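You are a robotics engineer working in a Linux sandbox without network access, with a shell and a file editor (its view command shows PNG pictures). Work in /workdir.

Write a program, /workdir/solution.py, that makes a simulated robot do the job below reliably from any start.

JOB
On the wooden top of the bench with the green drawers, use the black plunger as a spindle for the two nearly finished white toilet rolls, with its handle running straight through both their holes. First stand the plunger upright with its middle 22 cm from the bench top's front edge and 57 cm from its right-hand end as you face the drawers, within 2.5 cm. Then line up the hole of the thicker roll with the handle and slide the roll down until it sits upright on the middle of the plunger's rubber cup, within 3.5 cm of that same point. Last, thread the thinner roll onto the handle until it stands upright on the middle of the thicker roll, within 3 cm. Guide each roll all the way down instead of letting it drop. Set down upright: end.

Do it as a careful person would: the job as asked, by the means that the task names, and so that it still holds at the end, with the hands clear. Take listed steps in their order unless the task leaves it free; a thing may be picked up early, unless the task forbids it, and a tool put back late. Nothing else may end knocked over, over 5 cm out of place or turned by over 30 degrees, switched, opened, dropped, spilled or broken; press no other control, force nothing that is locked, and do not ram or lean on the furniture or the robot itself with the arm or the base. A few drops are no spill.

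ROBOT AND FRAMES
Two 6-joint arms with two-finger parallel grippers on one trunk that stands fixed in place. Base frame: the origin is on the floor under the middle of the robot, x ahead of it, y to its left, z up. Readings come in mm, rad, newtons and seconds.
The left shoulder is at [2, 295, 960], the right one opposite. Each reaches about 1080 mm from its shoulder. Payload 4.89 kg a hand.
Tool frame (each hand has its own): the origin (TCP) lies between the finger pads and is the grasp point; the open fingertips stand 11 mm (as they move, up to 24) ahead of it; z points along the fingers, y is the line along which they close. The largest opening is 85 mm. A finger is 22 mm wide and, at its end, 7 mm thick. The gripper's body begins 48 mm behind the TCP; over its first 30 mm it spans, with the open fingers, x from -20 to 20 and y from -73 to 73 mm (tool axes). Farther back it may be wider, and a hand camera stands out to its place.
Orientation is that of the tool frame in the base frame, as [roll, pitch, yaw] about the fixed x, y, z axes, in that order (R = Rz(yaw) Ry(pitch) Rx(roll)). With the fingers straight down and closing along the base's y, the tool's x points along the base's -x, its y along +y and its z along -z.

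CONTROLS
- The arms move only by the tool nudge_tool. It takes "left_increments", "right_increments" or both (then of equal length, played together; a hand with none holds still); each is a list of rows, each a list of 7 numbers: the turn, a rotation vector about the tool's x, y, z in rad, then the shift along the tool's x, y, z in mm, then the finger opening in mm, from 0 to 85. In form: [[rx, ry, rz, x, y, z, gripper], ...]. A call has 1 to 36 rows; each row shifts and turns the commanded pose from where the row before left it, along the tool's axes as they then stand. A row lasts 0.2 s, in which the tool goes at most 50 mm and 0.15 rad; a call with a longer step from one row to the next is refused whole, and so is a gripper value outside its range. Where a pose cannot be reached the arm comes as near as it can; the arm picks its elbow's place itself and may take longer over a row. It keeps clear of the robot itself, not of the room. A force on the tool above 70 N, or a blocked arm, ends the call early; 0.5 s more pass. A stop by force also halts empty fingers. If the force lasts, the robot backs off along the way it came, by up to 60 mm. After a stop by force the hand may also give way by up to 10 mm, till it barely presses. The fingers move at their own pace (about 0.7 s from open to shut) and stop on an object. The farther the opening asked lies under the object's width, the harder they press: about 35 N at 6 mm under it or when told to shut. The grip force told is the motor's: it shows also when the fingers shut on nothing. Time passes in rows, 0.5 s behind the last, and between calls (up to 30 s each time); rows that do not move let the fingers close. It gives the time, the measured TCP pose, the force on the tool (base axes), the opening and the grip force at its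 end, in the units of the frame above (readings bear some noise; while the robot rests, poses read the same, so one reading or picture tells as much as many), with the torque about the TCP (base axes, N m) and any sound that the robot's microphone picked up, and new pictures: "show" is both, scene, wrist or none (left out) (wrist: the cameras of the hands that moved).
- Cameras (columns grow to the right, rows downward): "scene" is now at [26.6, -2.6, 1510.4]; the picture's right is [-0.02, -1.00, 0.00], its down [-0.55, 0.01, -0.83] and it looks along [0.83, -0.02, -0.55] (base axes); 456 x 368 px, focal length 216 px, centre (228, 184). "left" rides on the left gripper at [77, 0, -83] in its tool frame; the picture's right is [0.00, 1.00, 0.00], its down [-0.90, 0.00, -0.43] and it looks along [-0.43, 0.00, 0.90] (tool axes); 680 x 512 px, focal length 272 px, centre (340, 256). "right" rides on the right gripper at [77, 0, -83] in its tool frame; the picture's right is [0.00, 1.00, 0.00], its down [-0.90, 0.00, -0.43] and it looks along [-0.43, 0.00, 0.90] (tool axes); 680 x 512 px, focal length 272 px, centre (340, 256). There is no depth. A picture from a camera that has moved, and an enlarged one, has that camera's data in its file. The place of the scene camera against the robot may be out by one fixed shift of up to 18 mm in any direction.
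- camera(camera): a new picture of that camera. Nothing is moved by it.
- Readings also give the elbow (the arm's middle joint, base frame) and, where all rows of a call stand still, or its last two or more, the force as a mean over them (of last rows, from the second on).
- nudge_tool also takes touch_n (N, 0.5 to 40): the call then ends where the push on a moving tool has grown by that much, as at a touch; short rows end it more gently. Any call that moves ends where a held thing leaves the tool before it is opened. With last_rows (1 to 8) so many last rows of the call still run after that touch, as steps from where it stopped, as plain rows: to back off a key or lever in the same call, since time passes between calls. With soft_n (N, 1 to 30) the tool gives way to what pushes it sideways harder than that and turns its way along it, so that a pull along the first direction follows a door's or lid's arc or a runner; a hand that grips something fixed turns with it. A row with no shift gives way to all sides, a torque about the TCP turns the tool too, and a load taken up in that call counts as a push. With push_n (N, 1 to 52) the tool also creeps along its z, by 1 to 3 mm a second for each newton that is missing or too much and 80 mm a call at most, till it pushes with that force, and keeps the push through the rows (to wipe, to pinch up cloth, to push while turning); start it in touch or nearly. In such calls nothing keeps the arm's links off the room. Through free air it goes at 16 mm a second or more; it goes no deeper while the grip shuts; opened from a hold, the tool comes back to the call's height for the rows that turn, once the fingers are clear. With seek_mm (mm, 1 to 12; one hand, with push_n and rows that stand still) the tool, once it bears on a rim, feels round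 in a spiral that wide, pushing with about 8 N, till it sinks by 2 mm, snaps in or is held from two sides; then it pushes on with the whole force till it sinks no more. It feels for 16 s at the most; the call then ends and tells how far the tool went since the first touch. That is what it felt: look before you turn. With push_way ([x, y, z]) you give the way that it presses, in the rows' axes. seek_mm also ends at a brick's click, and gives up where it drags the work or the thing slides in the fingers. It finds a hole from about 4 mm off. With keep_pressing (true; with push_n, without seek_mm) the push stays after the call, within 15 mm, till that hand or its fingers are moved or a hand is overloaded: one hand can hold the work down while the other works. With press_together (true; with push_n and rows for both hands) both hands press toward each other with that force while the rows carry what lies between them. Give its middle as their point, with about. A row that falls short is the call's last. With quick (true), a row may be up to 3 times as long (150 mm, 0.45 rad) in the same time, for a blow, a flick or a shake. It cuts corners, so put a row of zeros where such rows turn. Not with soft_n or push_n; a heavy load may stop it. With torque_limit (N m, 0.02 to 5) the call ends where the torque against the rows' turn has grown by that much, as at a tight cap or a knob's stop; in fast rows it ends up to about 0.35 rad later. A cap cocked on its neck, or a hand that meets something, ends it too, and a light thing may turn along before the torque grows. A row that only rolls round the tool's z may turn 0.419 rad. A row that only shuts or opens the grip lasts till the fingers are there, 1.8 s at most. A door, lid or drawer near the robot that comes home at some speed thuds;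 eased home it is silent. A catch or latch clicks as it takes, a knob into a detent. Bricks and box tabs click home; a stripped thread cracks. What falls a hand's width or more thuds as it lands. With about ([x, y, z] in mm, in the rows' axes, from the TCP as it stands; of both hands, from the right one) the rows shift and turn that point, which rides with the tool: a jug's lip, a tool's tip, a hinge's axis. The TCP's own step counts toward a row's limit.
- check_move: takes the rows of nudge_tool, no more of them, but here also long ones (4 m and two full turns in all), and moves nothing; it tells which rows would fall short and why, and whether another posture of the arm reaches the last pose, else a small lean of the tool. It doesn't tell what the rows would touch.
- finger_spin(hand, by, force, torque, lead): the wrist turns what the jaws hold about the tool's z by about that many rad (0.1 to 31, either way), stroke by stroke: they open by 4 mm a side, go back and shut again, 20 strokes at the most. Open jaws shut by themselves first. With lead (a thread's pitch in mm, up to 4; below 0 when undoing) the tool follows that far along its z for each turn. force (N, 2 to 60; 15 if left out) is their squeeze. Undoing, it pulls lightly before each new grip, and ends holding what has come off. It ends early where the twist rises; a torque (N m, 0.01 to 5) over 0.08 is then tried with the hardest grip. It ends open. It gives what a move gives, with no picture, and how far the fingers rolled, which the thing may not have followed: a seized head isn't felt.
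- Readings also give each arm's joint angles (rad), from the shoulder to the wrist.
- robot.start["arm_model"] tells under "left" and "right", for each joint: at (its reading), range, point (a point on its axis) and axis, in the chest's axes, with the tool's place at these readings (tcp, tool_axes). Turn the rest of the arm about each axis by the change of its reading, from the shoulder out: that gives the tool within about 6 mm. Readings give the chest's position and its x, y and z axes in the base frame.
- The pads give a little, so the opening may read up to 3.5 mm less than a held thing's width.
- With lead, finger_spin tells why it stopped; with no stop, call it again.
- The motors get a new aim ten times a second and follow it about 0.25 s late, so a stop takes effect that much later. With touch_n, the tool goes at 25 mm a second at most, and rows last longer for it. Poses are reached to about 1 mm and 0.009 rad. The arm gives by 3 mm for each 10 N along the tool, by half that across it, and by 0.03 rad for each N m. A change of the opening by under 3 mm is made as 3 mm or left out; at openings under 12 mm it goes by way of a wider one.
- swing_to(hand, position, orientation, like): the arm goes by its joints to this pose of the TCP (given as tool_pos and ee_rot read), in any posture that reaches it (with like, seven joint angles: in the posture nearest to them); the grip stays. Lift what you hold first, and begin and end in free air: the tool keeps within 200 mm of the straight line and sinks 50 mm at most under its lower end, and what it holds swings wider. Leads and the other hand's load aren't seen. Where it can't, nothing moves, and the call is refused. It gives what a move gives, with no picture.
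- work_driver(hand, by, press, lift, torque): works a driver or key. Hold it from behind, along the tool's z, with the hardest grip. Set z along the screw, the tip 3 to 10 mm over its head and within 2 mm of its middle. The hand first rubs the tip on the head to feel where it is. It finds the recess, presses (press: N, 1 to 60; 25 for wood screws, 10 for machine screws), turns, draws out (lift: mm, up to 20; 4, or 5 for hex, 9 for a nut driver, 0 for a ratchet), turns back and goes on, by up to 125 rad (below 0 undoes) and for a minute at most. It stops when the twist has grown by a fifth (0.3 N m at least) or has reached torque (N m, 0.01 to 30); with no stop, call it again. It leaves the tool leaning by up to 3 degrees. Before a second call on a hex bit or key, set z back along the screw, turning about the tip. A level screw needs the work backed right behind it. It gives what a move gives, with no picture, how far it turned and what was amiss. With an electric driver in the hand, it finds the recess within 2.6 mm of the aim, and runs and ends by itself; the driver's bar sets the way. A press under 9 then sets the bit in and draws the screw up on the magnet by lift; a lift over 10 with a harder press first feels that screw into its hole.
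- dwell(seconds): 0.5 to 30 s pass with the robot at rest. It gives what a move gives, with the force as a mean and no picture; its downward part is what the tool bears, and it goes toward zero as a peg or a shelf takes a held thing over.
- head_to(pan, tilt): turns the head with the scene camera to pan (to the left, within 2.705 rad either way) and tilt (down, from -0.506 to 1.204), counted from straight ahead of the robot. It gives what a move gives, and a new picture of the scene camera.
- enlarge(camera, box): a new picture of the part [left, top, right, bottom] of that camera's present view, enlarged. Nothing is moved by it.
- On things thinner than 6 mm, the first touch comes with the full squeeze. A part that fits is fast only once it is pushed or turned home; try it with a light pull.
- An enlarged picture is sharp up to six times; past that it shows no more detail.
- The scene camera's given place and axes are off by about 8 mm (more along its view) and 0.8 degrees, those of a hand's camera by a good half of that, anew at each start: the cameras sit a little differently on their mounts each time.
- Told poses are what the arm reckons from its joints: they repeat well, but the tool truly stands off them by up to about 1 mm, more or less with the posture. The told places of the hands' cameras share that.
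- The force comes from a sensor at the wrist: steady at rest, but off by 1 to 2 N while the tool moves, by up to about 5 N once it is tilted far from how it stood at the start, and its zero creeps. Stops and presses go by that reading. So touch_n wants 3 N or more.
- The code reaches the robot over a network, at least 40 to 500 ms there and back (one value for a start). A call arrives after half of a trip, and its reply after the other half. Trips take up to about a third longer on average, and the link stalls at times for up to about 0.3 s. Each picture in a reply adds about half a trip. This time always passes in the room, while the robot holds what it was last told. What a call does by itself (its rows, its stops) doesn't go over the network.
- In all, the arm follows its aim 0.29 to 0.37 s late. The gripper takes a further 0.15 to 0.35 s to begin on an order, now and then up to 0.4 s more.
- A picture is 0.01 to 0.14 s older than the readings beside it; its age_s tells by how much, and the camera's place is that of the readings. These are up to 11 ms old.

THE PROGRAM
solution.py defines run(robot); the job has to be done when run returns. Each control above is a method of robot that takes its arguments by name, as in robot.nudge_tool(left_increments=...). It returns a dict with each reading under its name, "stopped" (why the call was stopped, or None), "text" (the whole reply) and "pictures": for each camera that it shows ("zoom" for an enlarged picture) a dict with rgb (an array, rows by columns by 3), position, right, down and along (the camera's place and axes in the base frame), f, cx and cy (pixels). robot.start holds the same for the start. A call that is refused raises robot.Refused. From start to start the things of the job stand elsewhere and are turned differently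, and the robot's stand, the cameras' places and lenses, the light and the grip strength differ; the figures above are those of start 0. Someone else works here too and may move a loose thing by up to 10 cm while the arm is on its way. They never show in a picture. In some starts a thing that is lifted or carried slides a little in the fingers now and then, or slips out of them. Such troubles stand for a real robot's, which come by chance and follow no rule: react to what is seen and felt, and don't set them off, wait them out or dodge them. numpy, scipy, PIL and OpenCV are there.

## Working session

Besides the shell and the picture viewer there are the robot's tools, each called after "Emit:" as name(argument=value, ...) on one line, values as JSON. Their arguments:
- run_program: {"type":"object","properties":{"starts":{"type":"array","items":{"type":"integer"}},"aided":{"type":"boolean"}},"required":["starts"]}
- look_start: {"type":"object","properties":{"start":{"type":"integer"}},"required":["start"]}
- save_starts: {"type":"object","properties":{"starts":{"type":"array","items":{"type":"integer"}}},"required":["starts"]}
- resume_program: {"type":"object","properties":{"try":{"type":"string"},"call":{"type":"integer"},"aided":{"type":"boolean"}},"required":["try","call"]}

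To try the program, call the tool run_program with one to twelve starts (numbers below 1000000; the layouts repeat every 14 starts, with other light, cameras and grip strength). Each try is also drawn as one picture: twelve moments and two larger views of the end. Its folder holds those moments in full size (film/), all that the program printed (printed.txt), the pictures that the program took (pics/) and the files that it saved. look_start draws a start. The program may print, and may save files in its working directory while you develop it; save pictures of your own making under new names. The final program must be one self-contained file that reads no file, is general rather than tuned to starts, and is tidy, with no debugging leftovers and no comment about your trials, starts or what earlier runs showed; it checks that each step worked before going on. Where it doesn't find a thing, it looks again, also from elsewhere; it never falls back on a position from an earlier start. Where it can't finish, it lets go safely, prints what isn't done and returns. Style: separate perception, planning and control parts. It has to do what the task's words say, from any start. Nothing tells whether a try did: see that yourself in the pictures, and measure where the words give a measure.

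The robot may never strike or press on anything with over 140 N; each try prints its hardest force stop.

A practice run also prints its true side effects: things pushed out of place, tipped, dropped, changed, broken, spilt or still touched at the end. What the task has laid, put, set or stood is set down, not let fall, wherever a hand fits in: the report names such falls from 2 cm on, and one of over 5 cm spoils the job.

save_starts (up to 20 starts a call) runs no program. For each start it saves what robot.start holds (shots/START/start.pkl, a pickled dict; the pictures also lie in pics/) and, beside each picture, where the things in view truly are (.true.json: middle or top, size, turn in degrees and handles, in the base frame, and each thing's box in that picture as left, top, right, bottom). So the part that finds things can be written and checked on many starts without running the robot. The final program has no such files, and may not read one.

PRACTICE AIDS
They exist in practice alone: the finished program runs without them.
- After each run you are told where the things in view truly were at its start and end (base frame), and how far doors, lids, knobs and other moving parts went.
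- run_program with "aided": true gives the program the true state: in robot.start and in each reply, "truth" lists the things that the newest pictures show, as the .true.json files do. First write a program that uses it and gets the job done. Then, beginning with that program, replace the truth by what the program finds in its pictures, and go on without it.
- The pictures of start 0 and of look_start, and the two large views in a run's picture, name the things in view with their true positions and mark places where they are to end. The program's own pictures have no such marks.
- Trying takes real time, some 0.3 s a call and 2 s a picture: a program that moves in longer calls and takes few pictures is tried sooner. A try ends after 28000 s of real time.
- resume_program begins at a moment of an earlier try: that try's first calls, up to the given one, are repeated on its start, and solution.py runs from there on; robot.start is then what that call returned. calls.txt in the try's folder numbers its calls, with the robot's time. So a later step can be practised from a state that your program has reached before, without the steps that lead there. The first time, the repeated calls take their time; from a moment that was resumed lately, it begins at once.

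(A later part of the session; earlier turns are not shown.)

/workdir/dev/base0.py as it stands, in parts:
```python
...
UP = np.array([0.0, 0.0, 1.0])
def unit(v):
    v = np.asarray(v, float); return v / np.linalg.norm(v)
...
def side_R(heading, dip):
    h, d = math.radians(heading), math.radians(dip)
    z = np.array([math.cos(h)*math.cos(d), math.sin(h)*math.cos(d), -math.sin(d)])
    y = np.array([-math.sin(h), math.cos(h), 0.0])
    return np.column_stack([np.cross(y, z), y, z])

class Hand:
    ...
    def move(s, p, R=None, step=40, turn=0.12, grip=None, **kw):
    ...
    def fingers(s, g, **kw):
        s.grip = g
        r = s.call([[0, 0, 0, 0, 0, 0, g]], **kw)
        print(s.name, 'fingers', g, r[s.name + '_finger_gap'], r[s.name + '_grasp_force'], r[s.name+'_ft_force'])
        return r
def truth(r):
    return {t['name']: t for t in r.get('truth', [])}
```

View /workdir/pics/m.png

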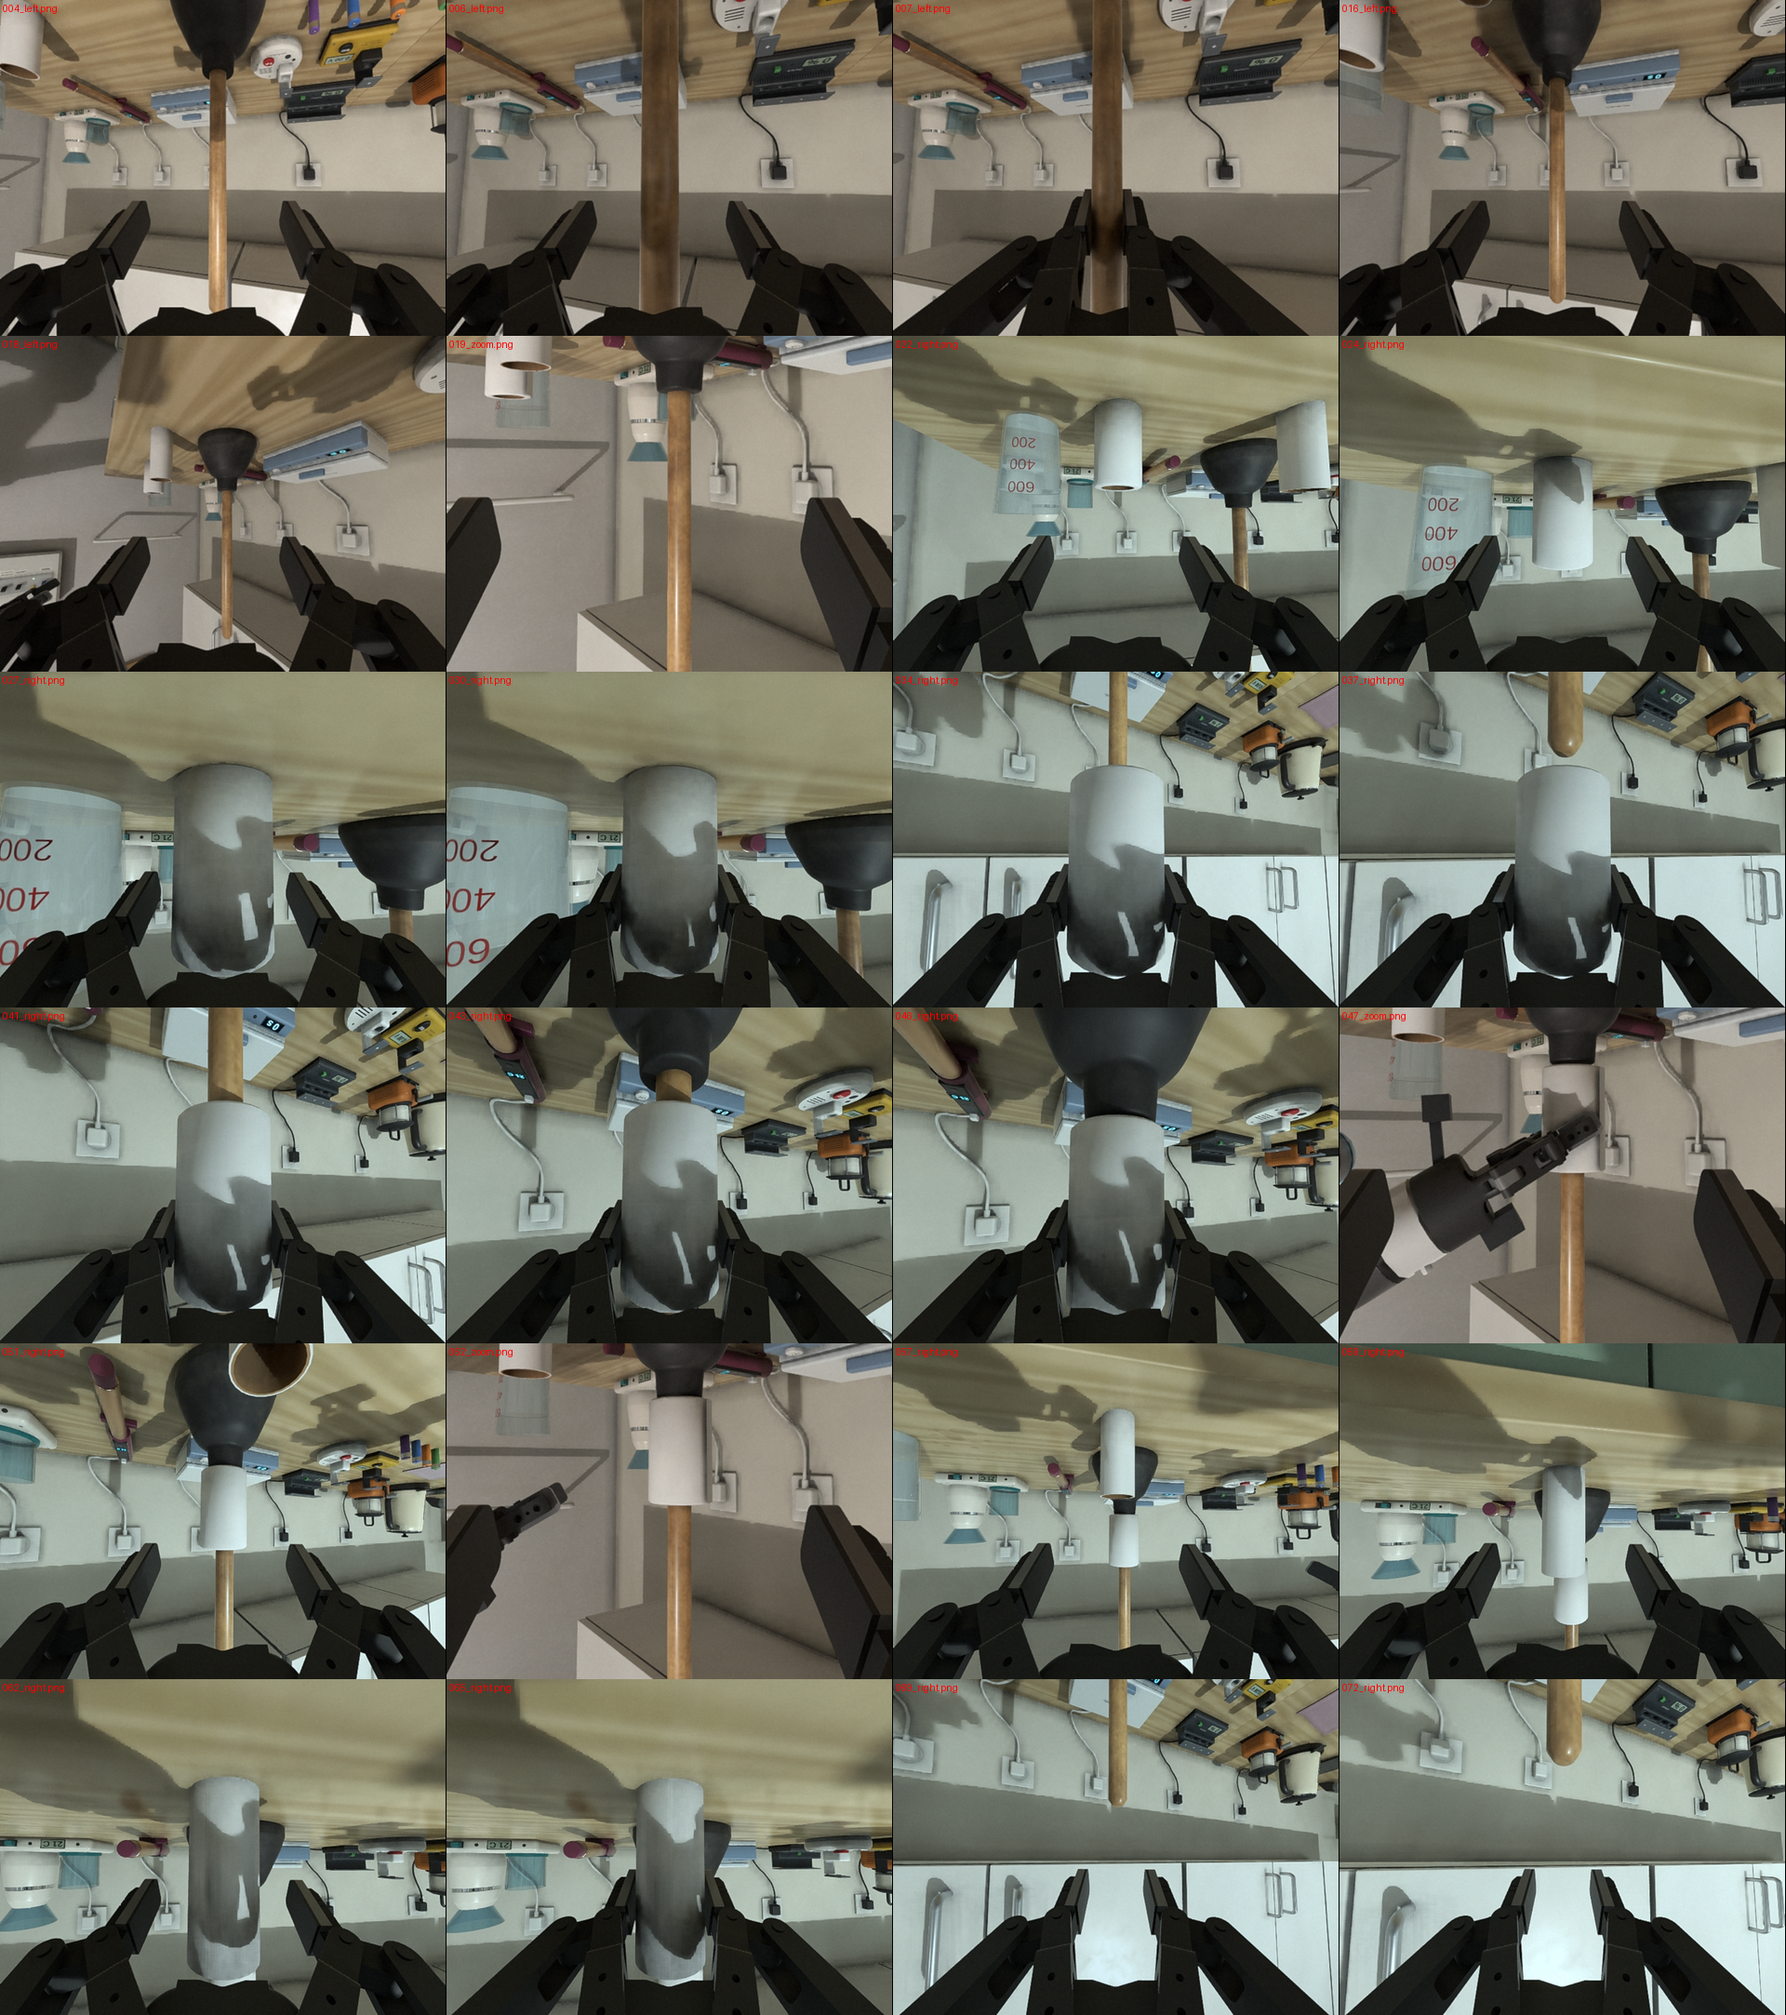

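```bash
cd /workdir/dev; cat > e3.py <<'E'
def show(r,tag=''):
    print(tag,{k:(t.get('centre'),t.get('tilt'),t.get('size')) for k,t in truth(r).items() if k in('toilet roll','roll end')})
def run(robot):
    st={'r':robot.start}
    L,Rr=Hand(robot,'left',st),Hand(robot,'right',st)
    T=truth(robot.start)
    Rr.move([480,-250,1200],side_R(0,30))
    for name,w,seq in (('toilet roll',60,(57,54,51,48,45)),('roll end',43,(40,37,34,31))):
        P=np.array(T[name]['centre'])
        Rg=side_R(10,30); f=unit([Rg[0,2],Rg[1,2],0])
        g=np.array([P[0],P[1],928.])
        Rr.move(g-f*110+UP*90,Rg)
        Rr.move(g-f*70+UP*10,Rg)
        Rr.move(g,Rg,step=20)
        for x in seq: Rr.fingers(x)
        r=Rr.move(g+UP*12,Rg,step=6,show='wrist'); show(r)
        r=Rr.move(g,Rg,step=6)
        Rr.fingers(85)
        show(Rr.move(g-f*110+UP*90,Rg,show='wrist'))
E
cat base0.py e3.py > ../solution.py
```

```text
(no output)
```

Emit:
run_program(starts=[0,1], aided=true)

```text
start 0: the program ran to its end; ended at 39 s after 24 calls; force stops 0; side effects: none; picture: runs/005_start0/film.png
truly, at the start (base frame, mm): plunger middle [721.0, 256.0, 1075.0], turned 92.0 degrees; care bench top [869.0, 600.0, 860.0], turned -90.0 degrees; toilet roll middle [706.0, -263.0, 909.0], turned 135.0 degrees; roll end middle [664.0, -40.0, 910.0], turned 138.0 degrees
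truly, at the end (base frame, mm): plunger middle [721.0, 256.0, 1075.0], turned 92.0 degrees; care bench top [869.0, 600.0, 860.0], turned -90.0 degrees; toilet roll middle [780.0, -267.0, 909.0], turned 136.0 degrees; roll end middle [666.0, -40.0, 910.0], turned 138.0 degrees; water jug middle [760.0, -380.0, 925.0], turned -90.0 degrees; curling wand middle [935.0, -140.0, 881.0], turned -90.0 degrees
truly, parts that move: gifts drawer slides from 0 (shut) to 350 (open) mm: 0 at the start, 0 to 0 on the way, 0 at the end; face steamer switch slides from 0 (shut) to 16 (open) mm: 0 at the start, 0 to 0 on the way, 0 at the end; curling wand switch slides from 0 (shut) to 26 (open) mm: 0 at the start, 0 to 0 on the way, 0 at the end; sanitiser box start button slides from 0 (shut) to 3 (open) mm: -0 at the start, -0 to -0 on the way, -0 at the end; sanitiser box lid turns from 0 (shut) to 105 (open) degrees: -0 at the start, -0 to -0 on the way, -0 at the end; water alarm test button slides from 0 (shut) to 3 (open) mm: -0 at the start, -0 to -0 on the way, -0 at the end
.1, 3.2] gap 85.1
right move [ 706. -263.  928.] err [-0.8 -0.3  0.5] [-0.15 -0.01 -0.14] q [-0.03   0.555  0.     2.166  3.759  1.396 -0.101] None F [0.5, 0.4, 3.1] gap 85.1
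right fingers 57 57.4 0.0 [0.7, 0.2, 2.8]
right fingers 54 54.3 0.1 [0.9, 0.1, 3.0]
right fingers 51 51.3 0.0 [0.7, 0.3, 2.9]
right fingers 48 48.3 0.1 [0.6, 0.3, 2.7]
right fingers 45 45.2 0.0 [0.9, -0.1, 3.0]
right move [ 706. -263.  940.] err [-0.2  0.6 -0.5] [-0.15 -0.01 -0.14] q [-0.028  0.527  0.     2.162  3.728  1.398 -0.099] None F [1.1, 0.2, 2.3] gap 45.2
 {'toilet roll': ([780.0, -267.0, 909.0], 0, [60.0, 60.0, 98.0]), 'roll end': ([664.0, -40.0, 910.0], 0, [43.0, 43.0, 100.0])}
right move [ 706. -263.  928.] err [ 0.  -0.4 -0.5] [ 0.24 -0.01  0.09] q [-0.035  0.559  0.     2.164  3.759  1.384 -0.108] None F [0.8, 0.4, 3.5] gap 45.2
right fingers 85 85.1 0.1 [0.6, 0.2, 2.8]
right move [ 598. -282. 1018.] err [-0.2 -0.7 -1.1] [-0.07 -0.18 -0.26] q [-0.101  0.127  0.     2.436  3.592  1.335 -0.136] None F [0.8, 0.5, 2.6] gap 85.1
 {'toilet roll': ([780.0, -267.0, 909.0], 0, [60.0, 60.0, 98.0]), 'roll end': ([664.0, -40.0, 910.0], 0, [43.0, 43.0, 100.0])}
right move [ 556.  -59. 1018.] err [0.1 0.1 1.3] [0.05 0.22 0.14] q [0.529 0.297 0.    2.196 3.515 1.876 0.18 ] None F [0.8, 0.1, 2.8] gap 85.1
right move [595. -52. 938.] err [-0.5  0.3  0.4] [ 0.29  0.11 -0.28] q [0.497 0.541 0.    2.136 3.705 1.843 0.169] None F [0.2, 0.1, 3.1] gap 85.1
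right move [664. -40. 928.] err [0.5 0.2 0.2] [-0.01 -0.18  0.15] q [0.456 0.644 0.    1.957 3.627 1.813 0.141] None F [0.6, 0.1, 3.0] gap 85.1
right fingers 40 40.7 0.3 [0.6, 0.1, 2.5]
right fingers 37 40.3 1.6 [0.5, 0.1, 2.6]
right fingers 34 36.9 10.0 [0.6, -0.1, 2.7]
right fingers 31 35.3 18.0 [0.8, -0.3, 2.6]
right move [664. -40. 940.] err [ 0.1 -0.2 -0.6] [-0.05 -0.18  0.09] q [0.454 0.618 0.    1.957 3.602 1.812 0.141] None F [1.0, 0.2, 2.1] gap 35.3
 {'toilet roll': ([780.0, -267.0, 909.0], 0, [60.0, 60.0, 98.0]), 'roll end': ([665.0, -40.0, 921.0], 0, [43.0, 43.0, 100.0])}
right move [664. -40. 928.] err [-0.1 -0.1  0.8] [ 0.15  0.33 -0.2 ] q [0.454 0.646 0.    1.96  3.641 1.81  0.145] None F [0.4, 0.5, 3.7] gap 35.3
right fingers 85 85.1 0.1 [1.0, 0.2, 3.0]
right move [ 556.  -59. 1018.] err [ 0.2  0.  -0.2] [ 0.14 -0.01  0.2 ] q [0.529 0.298 0.    2.196 3.513 1.874 0.18 ] None F [1.2, 0.7, 2.6] gap 85.1
 {'toilet roll': ([780.0, -267.0, 909.0], 0, [60.0, 60.0, 98.0]), 'roll end': ([666.0, -40.0, 910.0], 0, [43.0, 43.0, 100.0])}

start 1: the program ran to its end; ended at 40 s after 24 calls; force stops 0; side effects: none; picture: runs/005_start1/film.png
truly, at the start (base frame, mm): plunger middle [718.0, 189.0, 1075.0], turned 84.0 degrees; care bench top [869.0, 600.0, 860.0], turned -90.0 degrees; toilet roll middle [625.0, -212.0, 909.0], turned -32.0 degrees; roll end middle [662.0, -45.0, 910.0], turned -42.0 degrees
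truly, at the end (base frame, mm): plunger middle [718.0, 189.0, 1075.0], turned 84.0 degrees; care bench top [869.0, 600.0, 860.0], turned -90.0 degrees; toilet roll middle [679.0, -260.0, 909.0], turned -30.0 degrees; roll end middle [664.0, -45.0, 910.0], turned -42.0 degrees; water jug middle [760.0, -380.0, 925.0], turned -90.0 degrees; curling wand middle [935.0, -140.0, 881.0], turned -90.0 degrees
truly, parts that move: gifts drawer slides from 0 (shut) to 350 (open) mm: 0 at the start, 0 to 0 on the way, 0 at the end; sanitiser box start button slides from 0 (shut) to 3 (open) mm: -0 at the start, -0 to -0 on the way, -0 at the end; sanitiser box lid turns from 0 (shut) to 105 (open) degrees: -0 at the start, -0 to -0 on the way, -0 at the end; water alarm test button slides from 0 (shut) to 3 (open) mm: -0 at the start, -0 to -0 on the way, -0 at the end; curling wand switch slides from 0 (shut) to 26 (open) mm: 0 at the start, 0 to 0 on the way, 0 at the end
5. -212.  928.] err [-0.1  0.3 -0.4] [ 0.14 -0.01  0.2 ] q [ 0.101  0.494  0.     2.33   3.869  1.506 -0.04 ] None F [2.5, 0.0, -0.8] gap 85.3
right fingers 57 57.3 0.2 [2.6, -0.1, -1.2]
right fingers 54 54.0 0.1 [2.6, 0.1, -0.8]
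right fingers 51 51.2 0.0 [2.3, 0.1, -1.0]
right fingers 48 48.0 0.1 [2.2, -0.3, -0.9]
right fingers 45 45.2 0.1 [2.7, -0.5, -0.8]
right move [ 625. -212.  940.] err [ 0.1 -0.4 -0.4] [ 0.14 -0.01  0.2 ] q [ 0.101  0.457  0.     2.33   3.833  1.504 -0.04 ] None F [2.6, 0.2, -1.4] gap 45.2
 {'toilet roll': ([679.0, -260.0, 909.0], 0, [60.0, 60.0, 98.0]), 'roll end': ([662.0, -45.0, 910.0], 0, [43.0, 43.0, 100.0])}
right move [ 625. -212.  928.] err [0.1 0.3 0.3] [-0.3  -0.01 -0.06] q [ 0.106  0.492  0.     2.327  3.868  1.518 -0.033] None F [3.0, -0.3, -0.4] gap 45.2
right fingers 85 85.3 0.0 [3.0, -0.2, -0.6]
right move [ 517. -231. 1018.] err [ 0.8 -0.9 -0.2] [-0.1  -0.07 -0.34] q [ 0.07   0.005  0.     2.574  3.623  1.48  -0.047] None F [2.8, -0.1, -1.1] gap 85.3
 {'toilet roll': ([679.0, -260.0, 909.0], 0, [60.0, 60.0, 98.0]), 'roll end': ([662.0, -45.0, 910.0], 0, [43.0, 43.0, 100.0])}
right move [ 554.  -64. 1018.] err [-1.2  0.5  0.7] [ 0.23 -0.3  -0.09] q [0.522 0.281 0.    2.211 3.51  1.864 0.182] None F [3.0, -0.6, -0.8] gap 85.3
right move [593. -57. 938.] err [ 0.6 -0.4  0.4] [0.16 0.22 0.14] q [0.489 0.538 0.    2.15  3.716 1.84  0.157] None F [3.0, -0.2, -0.8] gap 85.3
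right move [662. -45. 928.] err [-0.7 -0.2 -0.9] [ 0.05 -0.01  0.14] q [0.447 0.639 0.    1.976 3.643 1.805 0.136] None F [2.3, -0.4, -0.6] gap 85.3
right fingers 40 40.7 1.9 [2.5, -0.2, -0.6]
right fingers 37 38.8 4.7 [2.0, -0.1, -0.1]
right fingers 34 37.2 9.0 [2.2, -0.6, -0.2]
right fingers 31 36.0 13.6 [2.3, -0.2, -0.3]
right move [662. -45. 940.] err [-0.3  0.3 -0.5] [-0.39 -0.07 -0.14] q [0.452 0.614 0.    1.969 3.611 1.815 0.143] None F [2.8, -0.3, -1.1] gap 36.0
 {'toilet roll': ([679.0, -260.0, 909.0], 0, [60.0, 60.0, 98.0]), 'roll end': ([663.0, -45.0, 922.0], 0, [43.0, 43.0, 100.0])}
right move [662. -45. 928.] err [0.1 0.6 0.4] [ 0.11 -0.07  0.12] q [0.447 0.637 0.    1.972 3.639 1.805 0.138] None F [3.0, -0.3, -0.7] gap 36.0
right fingers 85 85.3 0.1 [3.1, 0.0, -0.6]
right move [ 554.  -64. 1018.] err [ 0.1 -0.8 -0.7] [ 0.16 -0.01  0.14] q [0.518 0.29  0.    2.213 3.522 1.866 0.175] None F [3.0, -0.2, -1.4] gap 85.3
 {'toilet roll': ([679.0, -260.0, 909.0], 0, [60.0, 60.0, 98.0]), 'roll end': ([664.0, -45.0, 910.0], 0, [43.0, 43.0, 100.0])}
```

```bash
cd /workdir/dev; sed -i "s/^        print(s.name, 'move'.*/        if r['stopped']: print('   STOP', r['time'], np.round(s.p), r['stopped'][:90], 'gap', r[s.name+'_finger_gap'])/; s/^        print(s.name, 'fingers'.*/        s.log = getattr(s,'log',[]) + [(g, r[s.name + '_finger_gap'], r[s.name + '_grasp_force'])]/" base0.py; cat > e4.py <<'E'
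def run(robot):
    st={'r':robot.start}
    L,Rr=Hand(robot,'left',st),Hand(robot,'right',st)
    T=truth(robot.start); last={k:np.array(t['centre']) for k,t in T.items() if 'centre' in t}
    def pos(n):
        t=truth(st['r']).get(n)
        if t is None: st['r']=dict(st['r'],truth=robot.camera(camera='scene')['truth']); t=truth(st['r']).get(n)
        return (np.array(t['centre']),t['tilt']) if t else (np.zeros(3),-1)
    def watch(H,tag):
        for n in ('plunger','toilet roll','roll end'):
            p,t=pos(n)
            if np.linalg.norm(p-last[n])>15: print('  moved',n,last[n],p,t,'hand dist',round(np.linalg.norm(H.p-last[n])),tag,st['r']['time']); last[n]=p
    def inhand(H,n,tag):
        p,t=pos(n); last[n]=p; print('  ',tag,st['r']['time'],np.round(p-H.p),t,st['r'][H.name+'_finger_gap'],st['r'][H.name+'_grasp_force'])
        return np.linalg.norm((p-H.p)[:2])<20 and abs((p-H.p)[2])<(130 if n=='plunger' else 70)
    b=T['care bench']['top']; goal=np.array([b[0]-69,b[1]-600,860.])
    Rr.move([420,-300,1250],side_R(0,30)); watch(Rr,'park')
    Rg=side_R(-15,30); f=unit([Rg[0,2],Rg[1,2],0])
    for d in (250,190,130,70,0):
        P=pos('plunger')[0]; g=np.array([P[0],P[1],1150.]); L.move(g-f*d,Rg); watch(L,d)
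    L.fingers(10); print('plunger'); inhand(L,'plunger','grip')
    L.move(g+UP*30,Rg,step=10); inhand(L,'plunger','lift')
    L.move([goal[0],goal[1],1180],Rg,step=20); inhand(L,'plunger','carry')
    r=L.move([goal[0],goal[1],1143],Rg,step=4,touch_n=4); inhand(L,'plunger','down')
    L.fingers(85)
    L.move(L.p-f*150,Rg); L.move([500,300,1200],Rg)
    for name,w in (('toilet roll',48),('roll end',33)):
      for attempt in range(2):
        print(name); Rr.fingers(85)
        P,t=pos(name)
        if t>5: print('tipped',P,t); return
        Rg=side_R(-25 if P[0]>goal[0] else 10,30); f=unit([Rg[0,2],Rg[1,2],0])
        for d,h in ((200,200),(150,140),(110,90),(70,10),(0,0)):
            P=pos(name)[0]; g=np.array([P[0],P[1],928.]); Rr.move(g-f*d+UP*h,Rg,step=25); watch(Rr,d)
        Rr.fingers(w); inhand(Rr,name,'grip')
        ok=True
        top=pos('plunger')[0]
        R2=side_R(25,30); f2=unit([R2[0,2],R2[1,2],0]); a=np.array([top[0],top[1],1290+68+20.])
        for tag,p,R in (('lift',g+UP*30,Rg),('lift2',g+UP*100,Rg),('high',a-f2*100,R2),('above',a,R2)):
            Rr.move(p,R,step=25)
            if not inhand(Rr,name,tag): ok=False; break
        if not ok:
            st['r']=robot.dwell(seconds=2); print('  lost',pos(name)); Rr.move([500,-200,1150],side_R(10,30)); continue
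        o=pos(name)[0]-Rr.p; a[:2]-=o[:2]; Rr.move(a,R2)
        Rr.move(a-UP*140,R2,step=5,touch_n=4); inhand(Rr,name,'on')
        z=(976+49 if w>40 else 1074+50)-o[2]
        Rr.move([a[0],a[1],z+25],R2,step=15); inhand(Rr,name,'low')
        Rr.move([a[0],a[1],z-15],R2,step=3,touch_n=4); inhand(Rr,name,'seat')
        Rr.fingers(85)
        Rr.move(Rr.p-f2*120+UP*30,R2,step=20); last[name]=pos(name)[0]; print('  released',pos(name))
        Rr.move([500,-200,1100],side_R(10,30)); break
E
cat base0.py e4.py > ../solution.py
```

```text
(no output)
```

Emit:
run_program(starts=[0,1,2,3,4,5], aided=true)

```text
start 0: the program ran to its end; ended at 102 s after 49 calls; force stops 0; side effects: none; picture: runs/006_start0/film.png
truly, at the start (base frame, mm): plunger middle [721.0, 256.0, 1075.0], turned 92.0 degrees; care bench top [869.0, 600.0, 860.0], turned -90.0 degrees; toilet roll middle [706.0, -263.0, 909.0], turned 135.0 degrees; roll end middle [664.0, -40.0, 910.0], turned 138.0 degrees
truly, at the end (base frame, mm): plunger middle [799.0, 0.0, 1075.0], turned 92.0 degrees; care bench top [869.0, 600.0, 860.0], turned -90.0 degrees; toilet roll middle [800.0, 0.0, 1025.0], turned 150.0 degrees; roll end middle [799.0, 0.0, 1124.0], turned 153.0 degrees; water jug middle [760.0, -380.0, 925.0], turned -90.0 degrees; battery middle [760.0, 390.0, 885.0], turned 180.0 degrees; battery middle [760.0, 440.0, 885.0], turned 180.0 degrees
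truly, parts that move: water alarm test button slides from 0 (shut) to 3 (open) mm: -0 at the start, -0 to -0 on the way, -0 at the end; water alarm cover turns from 0 (shut) to 110 (open) degrees: -0 at the start, -0 to -0 on the way, -0 at the end; battery tester test button slides from 0 (shut) to 3 (open) mm: -0 at the start, -0 to -0 on the way, -0 at the end; battery tester cover turns from 0 (shut) to 110 (open) degrees: -0 at the start, -0 to -0 on the way, -0 at the end; sanitiser box lid turns from 0 (shut) to 105 (open) degrees: -0 at the start, -0 to -0 on the way, -0 at the end; gifts drawer slides from 0 (shut) to 350 (open) mm: 0 at the start, 0 to 0 on the way, 0 at the end; medicine cupboard left door turns from 0 (shut) to 100 (open) degrees: 0 at the start, 0 to 0 on the way, 0 at the end
plunger
   grip 11.9 [  0.   0. -76.] 0 17.9 29.9
   lift 13.3 [  0.   0. -76.] 0 17.9 27.9
   carry 16.8 [ -0.   0. -76.] 0 17.9 28.1
   STOP 19.4 [ 800.   -0. 1151.] stopped in row 10 (left hand): the force on the tool changed by as much as was asked; the  gap 17.9
   down 19.4 [ -0.   0. -76.] 0 17.9 28.0
toilet roll
   grip 36.8 [  1.   0. -20.] 0 51.7 12.3
   lift 38.0 [  1.   0. -19.] 1 51.7 12.2
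   lift2 39.3 [  1.   0. -20.] 0 51.7 11.8
   high 43.5 [  2.   0. -20.] 0 51.7 11.9
   above 45.2 [  1.   0. -19.] 0 51.7 11.6
   on 52.7 [  2.   0. -20.] 1 51.7 12.4
   low 55.9 [  2.   1. -19.] 0 51.7 12.0
   STOP 58.7 [ 799.   -0. 1044.] stopped in row 11 (right hand): the force on the tool changed by as much as was asked; the gap 51.7
   seat 58.7 [  1.   0. -20.] 0 51.7 11.3
  released (array([ 800.,    0., 1025.]), 0)
roll end
   grip 76.0 [  2.  -0. -18.] 0 36.1 13.4
   lift 77.2 [  1.  -0. -18.] 0 36.1 13.3
   lift2 78.6 [  1.   0. -18.] 0 36.1 13.8
   high 82.3 [  2.  -1. -18.] 0 36.1 13.4
   above 83.9 [  1.   0. -18.] 0 36.1 13.8
   on 91.2 [  1.  -0. -18.] 0 36.1 13.4
   low 93.0 [  2.  -0. -18.] 0 36.1 13.4
   STOP 95.9 [ 798.   -0. 1142.] stopped in row 12 (right hand): the force on the tool changed by as much as was asked; the gap 36.1
   seat 95.9 [  1.   0. -18.] 0 36.1 13.3
  released (array([ 799.,    0., 1124.]), 0)

start 1: the program ran to its end; ended at 128 s after 61 calls; force stops 0; side effects: none; picture: runs/006_start1/film.png
truly, at the start (base frame, mm): plunger middle [718.0, 189.0, 1075.0], turned 84.0 degrees; care bench top [869.0, 600.0, 860.0], turned -90.0 degrees; toilet roll middle [625.0, -212.0, 909.0], turned -32.0 degrees; roll end middle [662.0, -45.0, 910.0], turned -42.0 degrees
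truly, at the end (base frame, mm): plunger middle [799.0, -1.0, 1075.0], turned 84.0 degrees; care bench top [869.0, 600.0, 860.0], turned -90.0 degrees; toilet roll middle [801.0, 1.0, 1025.0], turned -19.0 degrees; roll end middle [798.0, -1.0, 1124.0], turned -25.0 degrees; water jug middle [760.0, -380.0, 925.0], turned -90.0 degrees; battery middle [760.0, 390.0, 885.0], turned 180.0 degrees; battery middle [760.0, 440.0, 885.0], turned 180.0 degrees
truly, parts that move: water alarm test button slides from 0 (shut) to 3 (open) mm: -0 at the start, -0 to -0 on the way, -0 at the end; water alarm cover turns from 0 (shut) to 110 (open) degrees: -0 at the start, -0 to -0 on the way, -0 at the end; battery tester test button slides from 0 (shut) to 3 (open) mm: -0 at the start, -0 to -0 on the way, -0 at the end; battery tester cover turns from 0 (shut) to 110 (open) degrees: -0 at the start, -0 to -0 on the way, -0 at the end; sanitiser box lid turns from 0 (shut) to 105 (open) degrees: -0 at the start, -0 to -0 on the way, -0 at the end; gifts drawer slides from 0 (shut) to 350 (open) mm: 0 at the start, 0 to 0 on the way, 0 at the end; medicine cupboard left door turns from 0 (shut) to 100 (open) degrees: 0 at the start, 0 to 0 on the way, 0 at the end
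plunger
   grip 12.5 [ -0.  -0. -75.] 0 18.1 24.2
   lift 14.1 [  0.  -0. -74.] 0 18.1 23.0
   carry 17.2 [  0.  -1. -75.] 1 18.1 23.6
   STOP 20.0 [ 800.    0. 1150.] stopped in row 10 (left hand): the force on the tool changed by as much as was asked; the  gap 18.1
   down 20.0 [ -0.  -0. -75.] 0 18.1 23.4
toilet roll
   grip 37.1 [  2.  -1. -20.] 0 51.9 8.3
   lift 38.4 [  0.  -1. -20.] 1 52.4 11.0
   lift2 39.9 [  1.  -0. -20.] 1 51.9 8.0
   high 43.9 [ -0.  -1. -21.] 2 51.7 7.8
   above 45.8 [ -0.  -1. -21.] 1 51.7 8.0
   on 53.3 [ -0.  -1. -21.] 1 51.7 8.0
   low 56.6 [  0.  -1. -21.] 1 51.7 7.5
   STOP 59.6 [8.000e+02 1.000e+00 1.046e+03] stopped in row 12 (right hand): the force on the tool changed by as much as was asked; the gap 51.7
   seat 59.6 [  0.  -1. -21.] 1 51.7 7.7
  released (array([8.010e+02, 1.000e+00, 1.025e+03]), 0)
roll end
   grip 76.9 [  0.   0. -19.] 0 37.2 8.8
   lift 78.2 [  0.   0. -18.] 1 37.2 8.4
   lift2 79.9 [  1.  -0. -19.] 0 37.2 8.7
   STOP 82.5 [ 691.  -43. 1245.] stopped in row 10 (right hand): the held thing left the tool; the commanded pose is now th gap 32.3
   high 82.5 [ -10.   -2. -335.] 0 32.3 0.1
  lost (array([681., -45., 910.]), 0)
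roll end
   grip 100.1 [  1.  -0. -18.] 0 37.2 9.4
   lift 101.4 [  1.  -0. -18.] 0 37.2 9.7
   lift2 102.8 [  1.  -0. -18.] 0 37.2 9.9
   high 106.7 [ -0.  -0. -18.] 0 37.2 9.6
   above 108.4 [  0.  -0. -17.] 0 37.2 9.6
   on 115.9 [ -1.  -1. -18.] 0 37.2 9.3
   low 117.8 [  0.  -1. -18.] 0 37.2 9.4
   STOP 120.9 [ 798.   -0. 1140.] stopped in row 12 (right hand): the force on the tool changed by as much as was asked; the gap 37.2
   seat 120.9 [ -0.  -1. -18.] 0 37.2 9.4
  released (array([ 7.980e+02, -1.000e+00,  1.124e+03]), 0)

start 2: the program ran to its end; ended at 105 s after 49 calls; force stops 0; side effects: none; picture: runs/006_start2/film.png
truly, at the start (base frame, mm): plunger middle [730.0, 190.0, 1075.0], turned 180.0 degrees; care bench top [869.0, 600.0, 860.0], turned -90.0 degrees; toilet roll middle [649.0, -306.0, 909.0], turned -63.0 degrees; roll end middle [683.0, -39.0, 910.0], turned -68.0 degrees; battery middle [760.0, 390.0, 885.0], turned 180.0 degrees
truly, at the end (base frame, mm): plunger middle [771.0, 44.0, 1075.0], turned 170.0 degrees; care bench top [869.0, 600.0, 860.0], turned -90.0 degrees; toilet roll middle [775.0, 45.0, 1025.0], turned -50.0 degrees; roll end middle [768.0, 43.0, 1124.0], turned -50.0 degrees; water jug middle [760.0, -380.0, 925.0], turned -90.0 degrees; battery middle [760.0, 390.0, 885.0], turned 180.0 degrees; battery middle [760.0, 440.0, 885.0], turned 180.0 degrees
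truly, parts that move: water alarm test button slides from 0 (shut) to 3 (open) mm: -0 at the start, -0 to -0 on the way, -0 at the end; water alarm cover turns from 0 (shut) to 110 (open) degrees: -0 at the start, -0 to -0 on the way, -0 at the end; battery tester test button slides from 0 (shut) to 3 (open) mm: -0 at the start, -0 to -0 on the way, -0 at the end; battery tester cover turns from 0 (shut) to 110 (open) degrees: -0 at the start, -0 to -0 on the way, -0 at the end; sanitiser box start button slides from 0 (shut) to 3 (open) mm: -0 at the start, -0 to -0 on the way, -0 at the end; sanitiser box lid turns from 0 (shut) to 105 (open) degrees: -0 at the start, -0 to -0 on the way, -0 at the end; gifts drawer slides from 0 (shut) to 350 (open) mm: 0 at the start, 0 to 0 on the way, 0 at the end; face steamer switch slides from 0 (shut) to 16 (open) mm: 0 at the start, 0 to 0 on the way, 0 at the end
plunger
   grip 12.3 [  0.  -1. -75.] 0 18.1 27.6
   lift 13.7 [  1.  -1. -95.] 1 18.8 31.3
   carry 16.8 [-19.  15. -99.] 8 21.7 32.0
   STOP 18.1 [ 798.   -0. 1180.] stopped in row 3 (left hand): the force on the tool changed by as much as was asked; the c gap 21.7
   down 18.1 [-20.  15. -99.] 8 21.7 31.9
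toilet roll
  moved plunger [ 779.   15. 1081.] [ 771.   44. 1075.] 0 hand dist 486 200 27.5
   grip 36.4 [  1.   1. -20.] 0 50.7 11.3
   lift 37.9 [  1.   0. -20.] 0 50.7 10.4
   lift2 39.4 [  1.  -0. -20.] 0 50.7 10.7
   high 44.1 [  2.   0. -24.] 2 50.7 10.0
   above 45.7 [  2.   1. -24.] 2 50.7 10.0
   on 53.5 [  2.   1. -24.] 2 50.7 10.6
   low 56.6 [  1.   1. -28.] 5 50.7 10.1
   STOP 59.0 [ 770.   43. 1055.] stopped in row 9 (right hand): the force on the tool changed by as much as was asked; the  gap 50.7
   seat 59.0 [  1.   1. -29.] 4 50.7 9.7
  released (array([ 775.,   45., 1025.]), 0)
roll end
   grip 77.5 [  0.   0. -18.] 0 35.5 10.8
   lift 78.8 [ -0.   0. -18.] 0 35.5 11.0
   lift2 80.2 [  0.  -0. -18.] 0 35.5 10.9
   high 84.3 [  0.   1. -18.] 0 35.5 11.4
   above 85.9 [  0.   1. -18.] 0 35.5 10.8
   on 93.5 [  0.   0. -18.] 1 35.5 10.8
   low 95.3 [ -1.  -0. -20.] 0 35.5 11.1
   STOP 98.3 [ 770.   43. 1142.] stopped in row 11 (right hand): the force on the tool changed by as much as was asked; the gap 35.5
   seat 98.3 [ -1.  -0. -20.] 1 35.5 11.2
  released (array([ 768.,   43., 1124.]), 0)

start 3: the program ran to its end; ended at 118 s after 59 calls; force stops 0; side effects: none; picture: runs/006_start3/film.png
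truly, at the start (base frame, mm): plunger middle [718.0, 286.0, 1075.0], turned -2.0 degrees; care bench top [869.0, 600.0, 860.0], turned -90.0 degrees; toilet roll middle [691.0, -190.0, 909.0], turned -107.0 degrees; roll end middle [668.0, -68.0, 910.0], turned -131.0 degrees
truly, at the end (base frame, mm): plunger middle [800.0, 2.0, 1075.0], turned -1.0 degrees; care bench top [869.0, 600.0, 860.0], turned -90.0 degrees; toilet roll middle [800.0, 2.0, 1025.0], turned -57.0 degrees; roll end middle [800.0, 2.0, 1124.0], turned -116.0 degrees; water jug middle [760.0, -380.0, 925.0], turned -90.0 degrees; battery middle [760.0, 390.0, 885.0], turned 180.0 degrees; battery middle [760.0, 440.0, 885.0], turned 180.0 degrees
truly, parts that move: water alarm test button slides from 0 (shut) to 3 (open) mm: -0 at the start, -0 to -0 on the way, -0 at the end; water alarm cover turns from 0 (shut) to 110 (open) degrees: -0 at the start, -0 to -0 on the way, -0 at the end; battery tester test button slides from 0 (shut) to 3 (open) mm: -0 at the start, -0 to -0 on the way, -0 at the end; battery tester cover turns from 0 (shut) to 110 (open) degrees: -0 at the start, -0 to -0 on the way, -0 at the end; sanitiser box lid turns from 0 (shut) to 105 (open) degrees: -0 at the start, -0 to -0 on the way, -0 at the end; gifts drawer slides from 0 (shut) to 350 (open) mm: 0 at the start, 0 to 0 on the way, 0 at the end; medicine cupboard left door turns from 0 (shut) to 100 (open) degrees: 0 at the start, 0 to 0 on the way, 0 at the end
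plunger
   grip 11.8 [  0.  -1. -75.] 0 18.0 30.2
   lift 13.3 [  0.  -0. -75.] 0 18.0 28.7
   carry 17.1 [ -0.   0. -75.] 0 18.0 29.0
   STOP 19.8 [8.00e+02 1.00e+00 1.15e+03] stopped in row 10 (left hand): the force on the tool changed by as much as was asked; the  gap 18.0
   down 19.8 [  1.   0. -76.] 0 18.0 29.0
toilet roll
  moved toilet roll [ 691. -190.  909.] [ 690. -257.  909.] 0 hand dist 76 70 33.1
  moved toilet roll [ 690. -257.  909.] [ 731. -275.  909.] 0 hand dist 19 0 34.7
   grip 36.2 [ 52.  -6. -20.] 0 48.0 0.1
   lift 37.4 [ 52.  -7. -49.] 0 48.4 0.0
  lost (array([ 742., -263.,  909.]), 0)
toilet roll
   grip 53.4 [  2.   0. -20.] 0 51.2 12.9
   lift 54.5 [  2.   0. -20.] 1 51.2 13.3
   lift2 55.9 [  2.   0. -20.] 1 51.2 12.8
   high 60.0 [  2.   1. -20.] 1 51.2 13.4
   above 61.6 [  2.  -0. -20.] 0 51.2 13.3
   on 69.0 [  1.   0. -20.] 1 51.2 12.8
   low 72.2 [  2.   0. -20.] 0 51.2 12.8
   STOP 75.0 [ 798.    2. 1044.] stopped in row 11 (right hand): the force on the tool changed by as much as was asked; the gap 51.2
   seat 75.0 [  1.  -0. -20.] 1 51.2 13.0
  released (array([ 800.,    2., 1025.]), 0)
roll end
   grip 91.9 [ -0.  -1. -19.] 0 36.0 13.0
   lift 93.0 [ -0.  -1. -18.] 0 36.0 13.0
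   lift2 94.4 [  0.  -1. -19.] 0 36.0 13.4
   high 98.1 [ -0.   0. -18.] 0 36.0 13.1
   above 99.9 [  0.  -0. -19.] 0 36.0 13.2
   on 107.3 [ -0.  -1. -19.] 0 36.0 13.5
   low 109.1 [  0.  -0. -19.] 0 36.0 13.8
   STOP 111.9 [ 799.    2. 1142.] stopped in row 11 (right hand): the force on the tool changed by as much as was asked; the gap 36.0
   seat 111.9 [  1.  -0. -19.] 0 36.0 14.0
  released (array([ 800.,    2., 1124.]), 0)

start 4: the program ran to its end; ended at 104 s after 49 calls; force stops 0; side effects: none; picture: runs/006_start4/film.png
truly, at the start (base frame, mm): plunger middle [796.0, 177.0, 1075.0], turned 21.0 degrees; care bench top [919.0, 600.0, 860.0], turned -90.0 degrees; toilet roll middle [746.0, -252.0, 909.0], turned -46.0 degrees; roll end middle [730.0, -50.0, 910.0], turned 180.0 degrees
truly, at the end (base frame, mm): plunger middle [850.0, -1.0, 1075.0], turned 21.0 degrees; toilet roll middle [850.0, -1.0, 1025.0], turned -30.0 degrees; roll end middle [849.0, -1.0, 1124.0], turned -165.0 degrees; water jug middle [810.0, -380.0, 925.0], turned -90.0 degrees
truly, parts that move: water alarm test button slides from 0 (shut) to 3 (open) mm: -0 at the start, -0 to -0 on the way, -0 at the end; water alarm cover turns from 0 (shut) to 110 (open) degrees: -0 at the start, -0 to -0 on the way, -0 at the end; battery tester test button slides from 0 (shut) to 3 (open) mm: -0 at the start, -0 to -0 on the way, -0 at the end; battery tester cover turns from 0 (shut) to 110 (open) degrees: -0 at the start, -0 to -0 on the way, -0 at the end; sanitiser box start button slides from 0 (shut) to 3 (open) mm: -0 at the start, -0 to -0 on the way, -0 at the end; sanitiser box lid turns from 0 (shut) to 105 (open) degrees: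 -0 at the start, -0 to -0 on the way, -0 at the end; gifts drawer slides from 0 (shut) to 350 (open) mm: 0 at the start, 0 to 0 on the way, 0 at the end; face steamer switch slides from 0 (shut) to 16 (open) mm: 0 at the start, 0 to 0 on the way, 0 at the end
plunger
   grip 11.9 [  0.  -0. -75.] 0 19.1 18.7
   lift 13.5 [  1.   0. -75.] 0 18.4 16.0
   carry 16.3 [  0.   0. -74.] 0 18.4 16.0
   STOP 19.2 [ 8.50e+02 -1.00e+00  1.15e+03] stopped in row 10 (left hand): the force on the tool changed by as much as was asked; the  gap 18.4
   down 19.2 [  1.  -0. -75.] 0 18.4 16.0
toilet roll
   grip 37.0 [  2.   1. -21.] 0 52.6 9.9
   lift 38.2 [  2.   0. -21.] 0 52.6 9.9
   lift2 39.6 [  2.   1. -21.] 1 52.6 9.7
   high 43.8 [  2.   1. -20.] 0 52.6 10.5
   above 45.6 [  2.   1. -21.] 0 52.6 10.2
   on 53.2 [  1.   1. -21.] 0 52.6 10.1
   low 56.4 [  2.   1. -21.] 0 52.6 10.1
   STOP 59.4 [ 848.   -3. 1045.] stopped in row 12 (right hand): the force on the tool changed by as much as was asked; the gap 52.6
   seat 59.4 [  2.   2. -20.] 0 52.6 10.1
  released (array([ 8.500e+02, -1.000e+00,  1.025e+03]), 0)
roll end
   grip 77.2 [ -0.   1. -19.] 0 37.1 9.5
   lift 78.4 [ -0.   1. -19.] 0 37.1 9.3
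   lift2 79.8 [  0.   0. -19.] 0 37.1 9.3
   high 83.6 [  1.   0. -19.] 0 37.1 9.2
   above 85.4 [  1.   0. -18.] 0 37.1 8.5
   on 93.0 [ -0.   0. -19.] 0 37.1 8.9
   low 94.8 [  0.   1. -19.] 0 37.1 9.0
   STOP 97.7 [ 8.490e+02 -1.000e+00  1.141e+03] stopped in row 12 (right hand): the force on the tool changed by as much as was asked; the gap 37.1
   seat 97.7 [  1.   0. -18.] 0 37.1 9.1
  released (array([ 8.490e+02, -1.000e+00,  1.124e+03]), 0)

start 5: the program ran to its end; ended at 108 s after 49 calls; force stops 0; side effects: water jug was pushed out of place; picture: runs/006_start5/film.png
truly, at the start (base frame, mm): plunger middle [718.0, 287.0, 1075.0], turned -91.0 degrees; care bench top [869.0, 650.0, 860.0], turned -90.0 degrees; toilet roll middle [852.0, -282.0, 909.0], turned 93.0 degrees; roll end middle [680.0, 0.0, 910.0], turned 180.0 degrees
truly, at the end (base frame, mm): plunger middle [801.0, 50.0, 1075.0], turned -91.0 degrees; care bench top [869.0, 650.0, 860.0], turned -90.0 degrees; toilet roll middle [800.0, 50.0, 1025.0], turned 147.0 degrees; roll end middle [801.0, 50.0, 1124.0], turned -165.0 degrees; battery middle [760.0, 440.0, 885.0], turned 180.0 degrees; water jug middle [828.0, -443.0, 925.0], turned -170.0 degrees
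truly, parts that move: water alarm test button slides from 0 (shut) to 3 (open) mm: -0 at the start, -0 to -0 on the way, -0 at the end; water alarm cover turns from 0 (shut) to 110 (open) degrees: -0 at the start, -0 to -0 on the way, -0 at the end; battery tester test button slides from 0 (shut) to 3 (open) mm: -0 at the start, -0 to -0 on the way, -0 at the end; battery tester cover turns from 0 (shut) to 110 (open) degrees: -0 at the start, -0 to -0 on the way, -0 at the end; sanitiser box start button slides from 0 (shut) to 3 (open) mm: -0 at the start, -0 to -0 on the way, -0 at the end; sanitiser box lid turns from 0 (shut) to 105 (open) degrees: -0 at the start, -0 to -0 on the way, -0 at the end; face steamer switch slides from 0 (shut) to 16 (open) mm: 0 at the start, 0 to 0 on the way, 0 at the end; gifts drawer slides from 0 (shut) to 350 (open) mm: 0 at the start, 0 to 0 on the way, 0 at the end
plunger
   grip 12.2 [  1.  -0. -75.] 0 18.4 25.0
   lift 13.6 [  1.  -0. -75.] 0 18.1 23.5
   carry 17.1 [  1.  -0. -75.] 0 18.1 23.9
   STOP 19.9 [ 800.   50. 1150.] stopped in row 10 (left hand): the force on the tool changed by as much as was asked; the  gap 18.1
   down 19.9 [  1.  -0. -75.] 0 18.1 23.8
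toilet roll
  moved toilet roll [ 852. -282.  909.] [ 905. -352.  909.] 0 hand dist 76 70 34.6
   grip 39.0 [  4.  -2. -20.] 0 52.1 12.5
   lift 40.2 [  4.  -2. -20.] 0 52.1 12.3
   lift2 41.6 [  5.  -3. -20.] 0 52.1 12.0
   high 46.9 [  5.   2. -20.] 1 52.1 11.7
   above 48.7 [  5.   3. -20.] 0 52.1 12.4
   on 56.4 [  4.   2. -20.] 0 52.1 12.0
   low 59.6 [  4.   2. -20.] 0 52.1 11.7
   STOP 62.9 [ 796.   48. 1044.] stopped in row 12 (right hand): the force on the tool changed by as much as was asked; the gap 52.1
   seat 62.9 [  4.   2. -19.] 0 52.1 12.4
  released (array([ 800.,   50., 1025.]), 0)
roll end
   grip 81.3 [  0.  -0. -19.] 0 36.5 11.9
   lift 82.5 [  1.  -0. -20.] 0 36.5 12.2
   lift2 84.0 [  0.  -0. -20.] 0 36.5 12.1
   high 87.8 [  0.  -0. -19.] 0 36.5 12.4
   above 89.6 [  0.  -0. -19.] 0 36.5 12.8
   on 97.3 [  0.  -0. -20.] 0 36.5 12.2
   low 99.1 [  0.   0. -19.] 0 36.5 12.6
   STOP 102.1 [ 800.   50. 1143.] stopped in row 12 (right hand): the force on the tool changed by as much as was asked; the gap 36.5
   seat 102.1 [ -0.  -0. -18.] 0 36.5 12.4
  released (array([ 801.,   50., 1124.]), 0)
```

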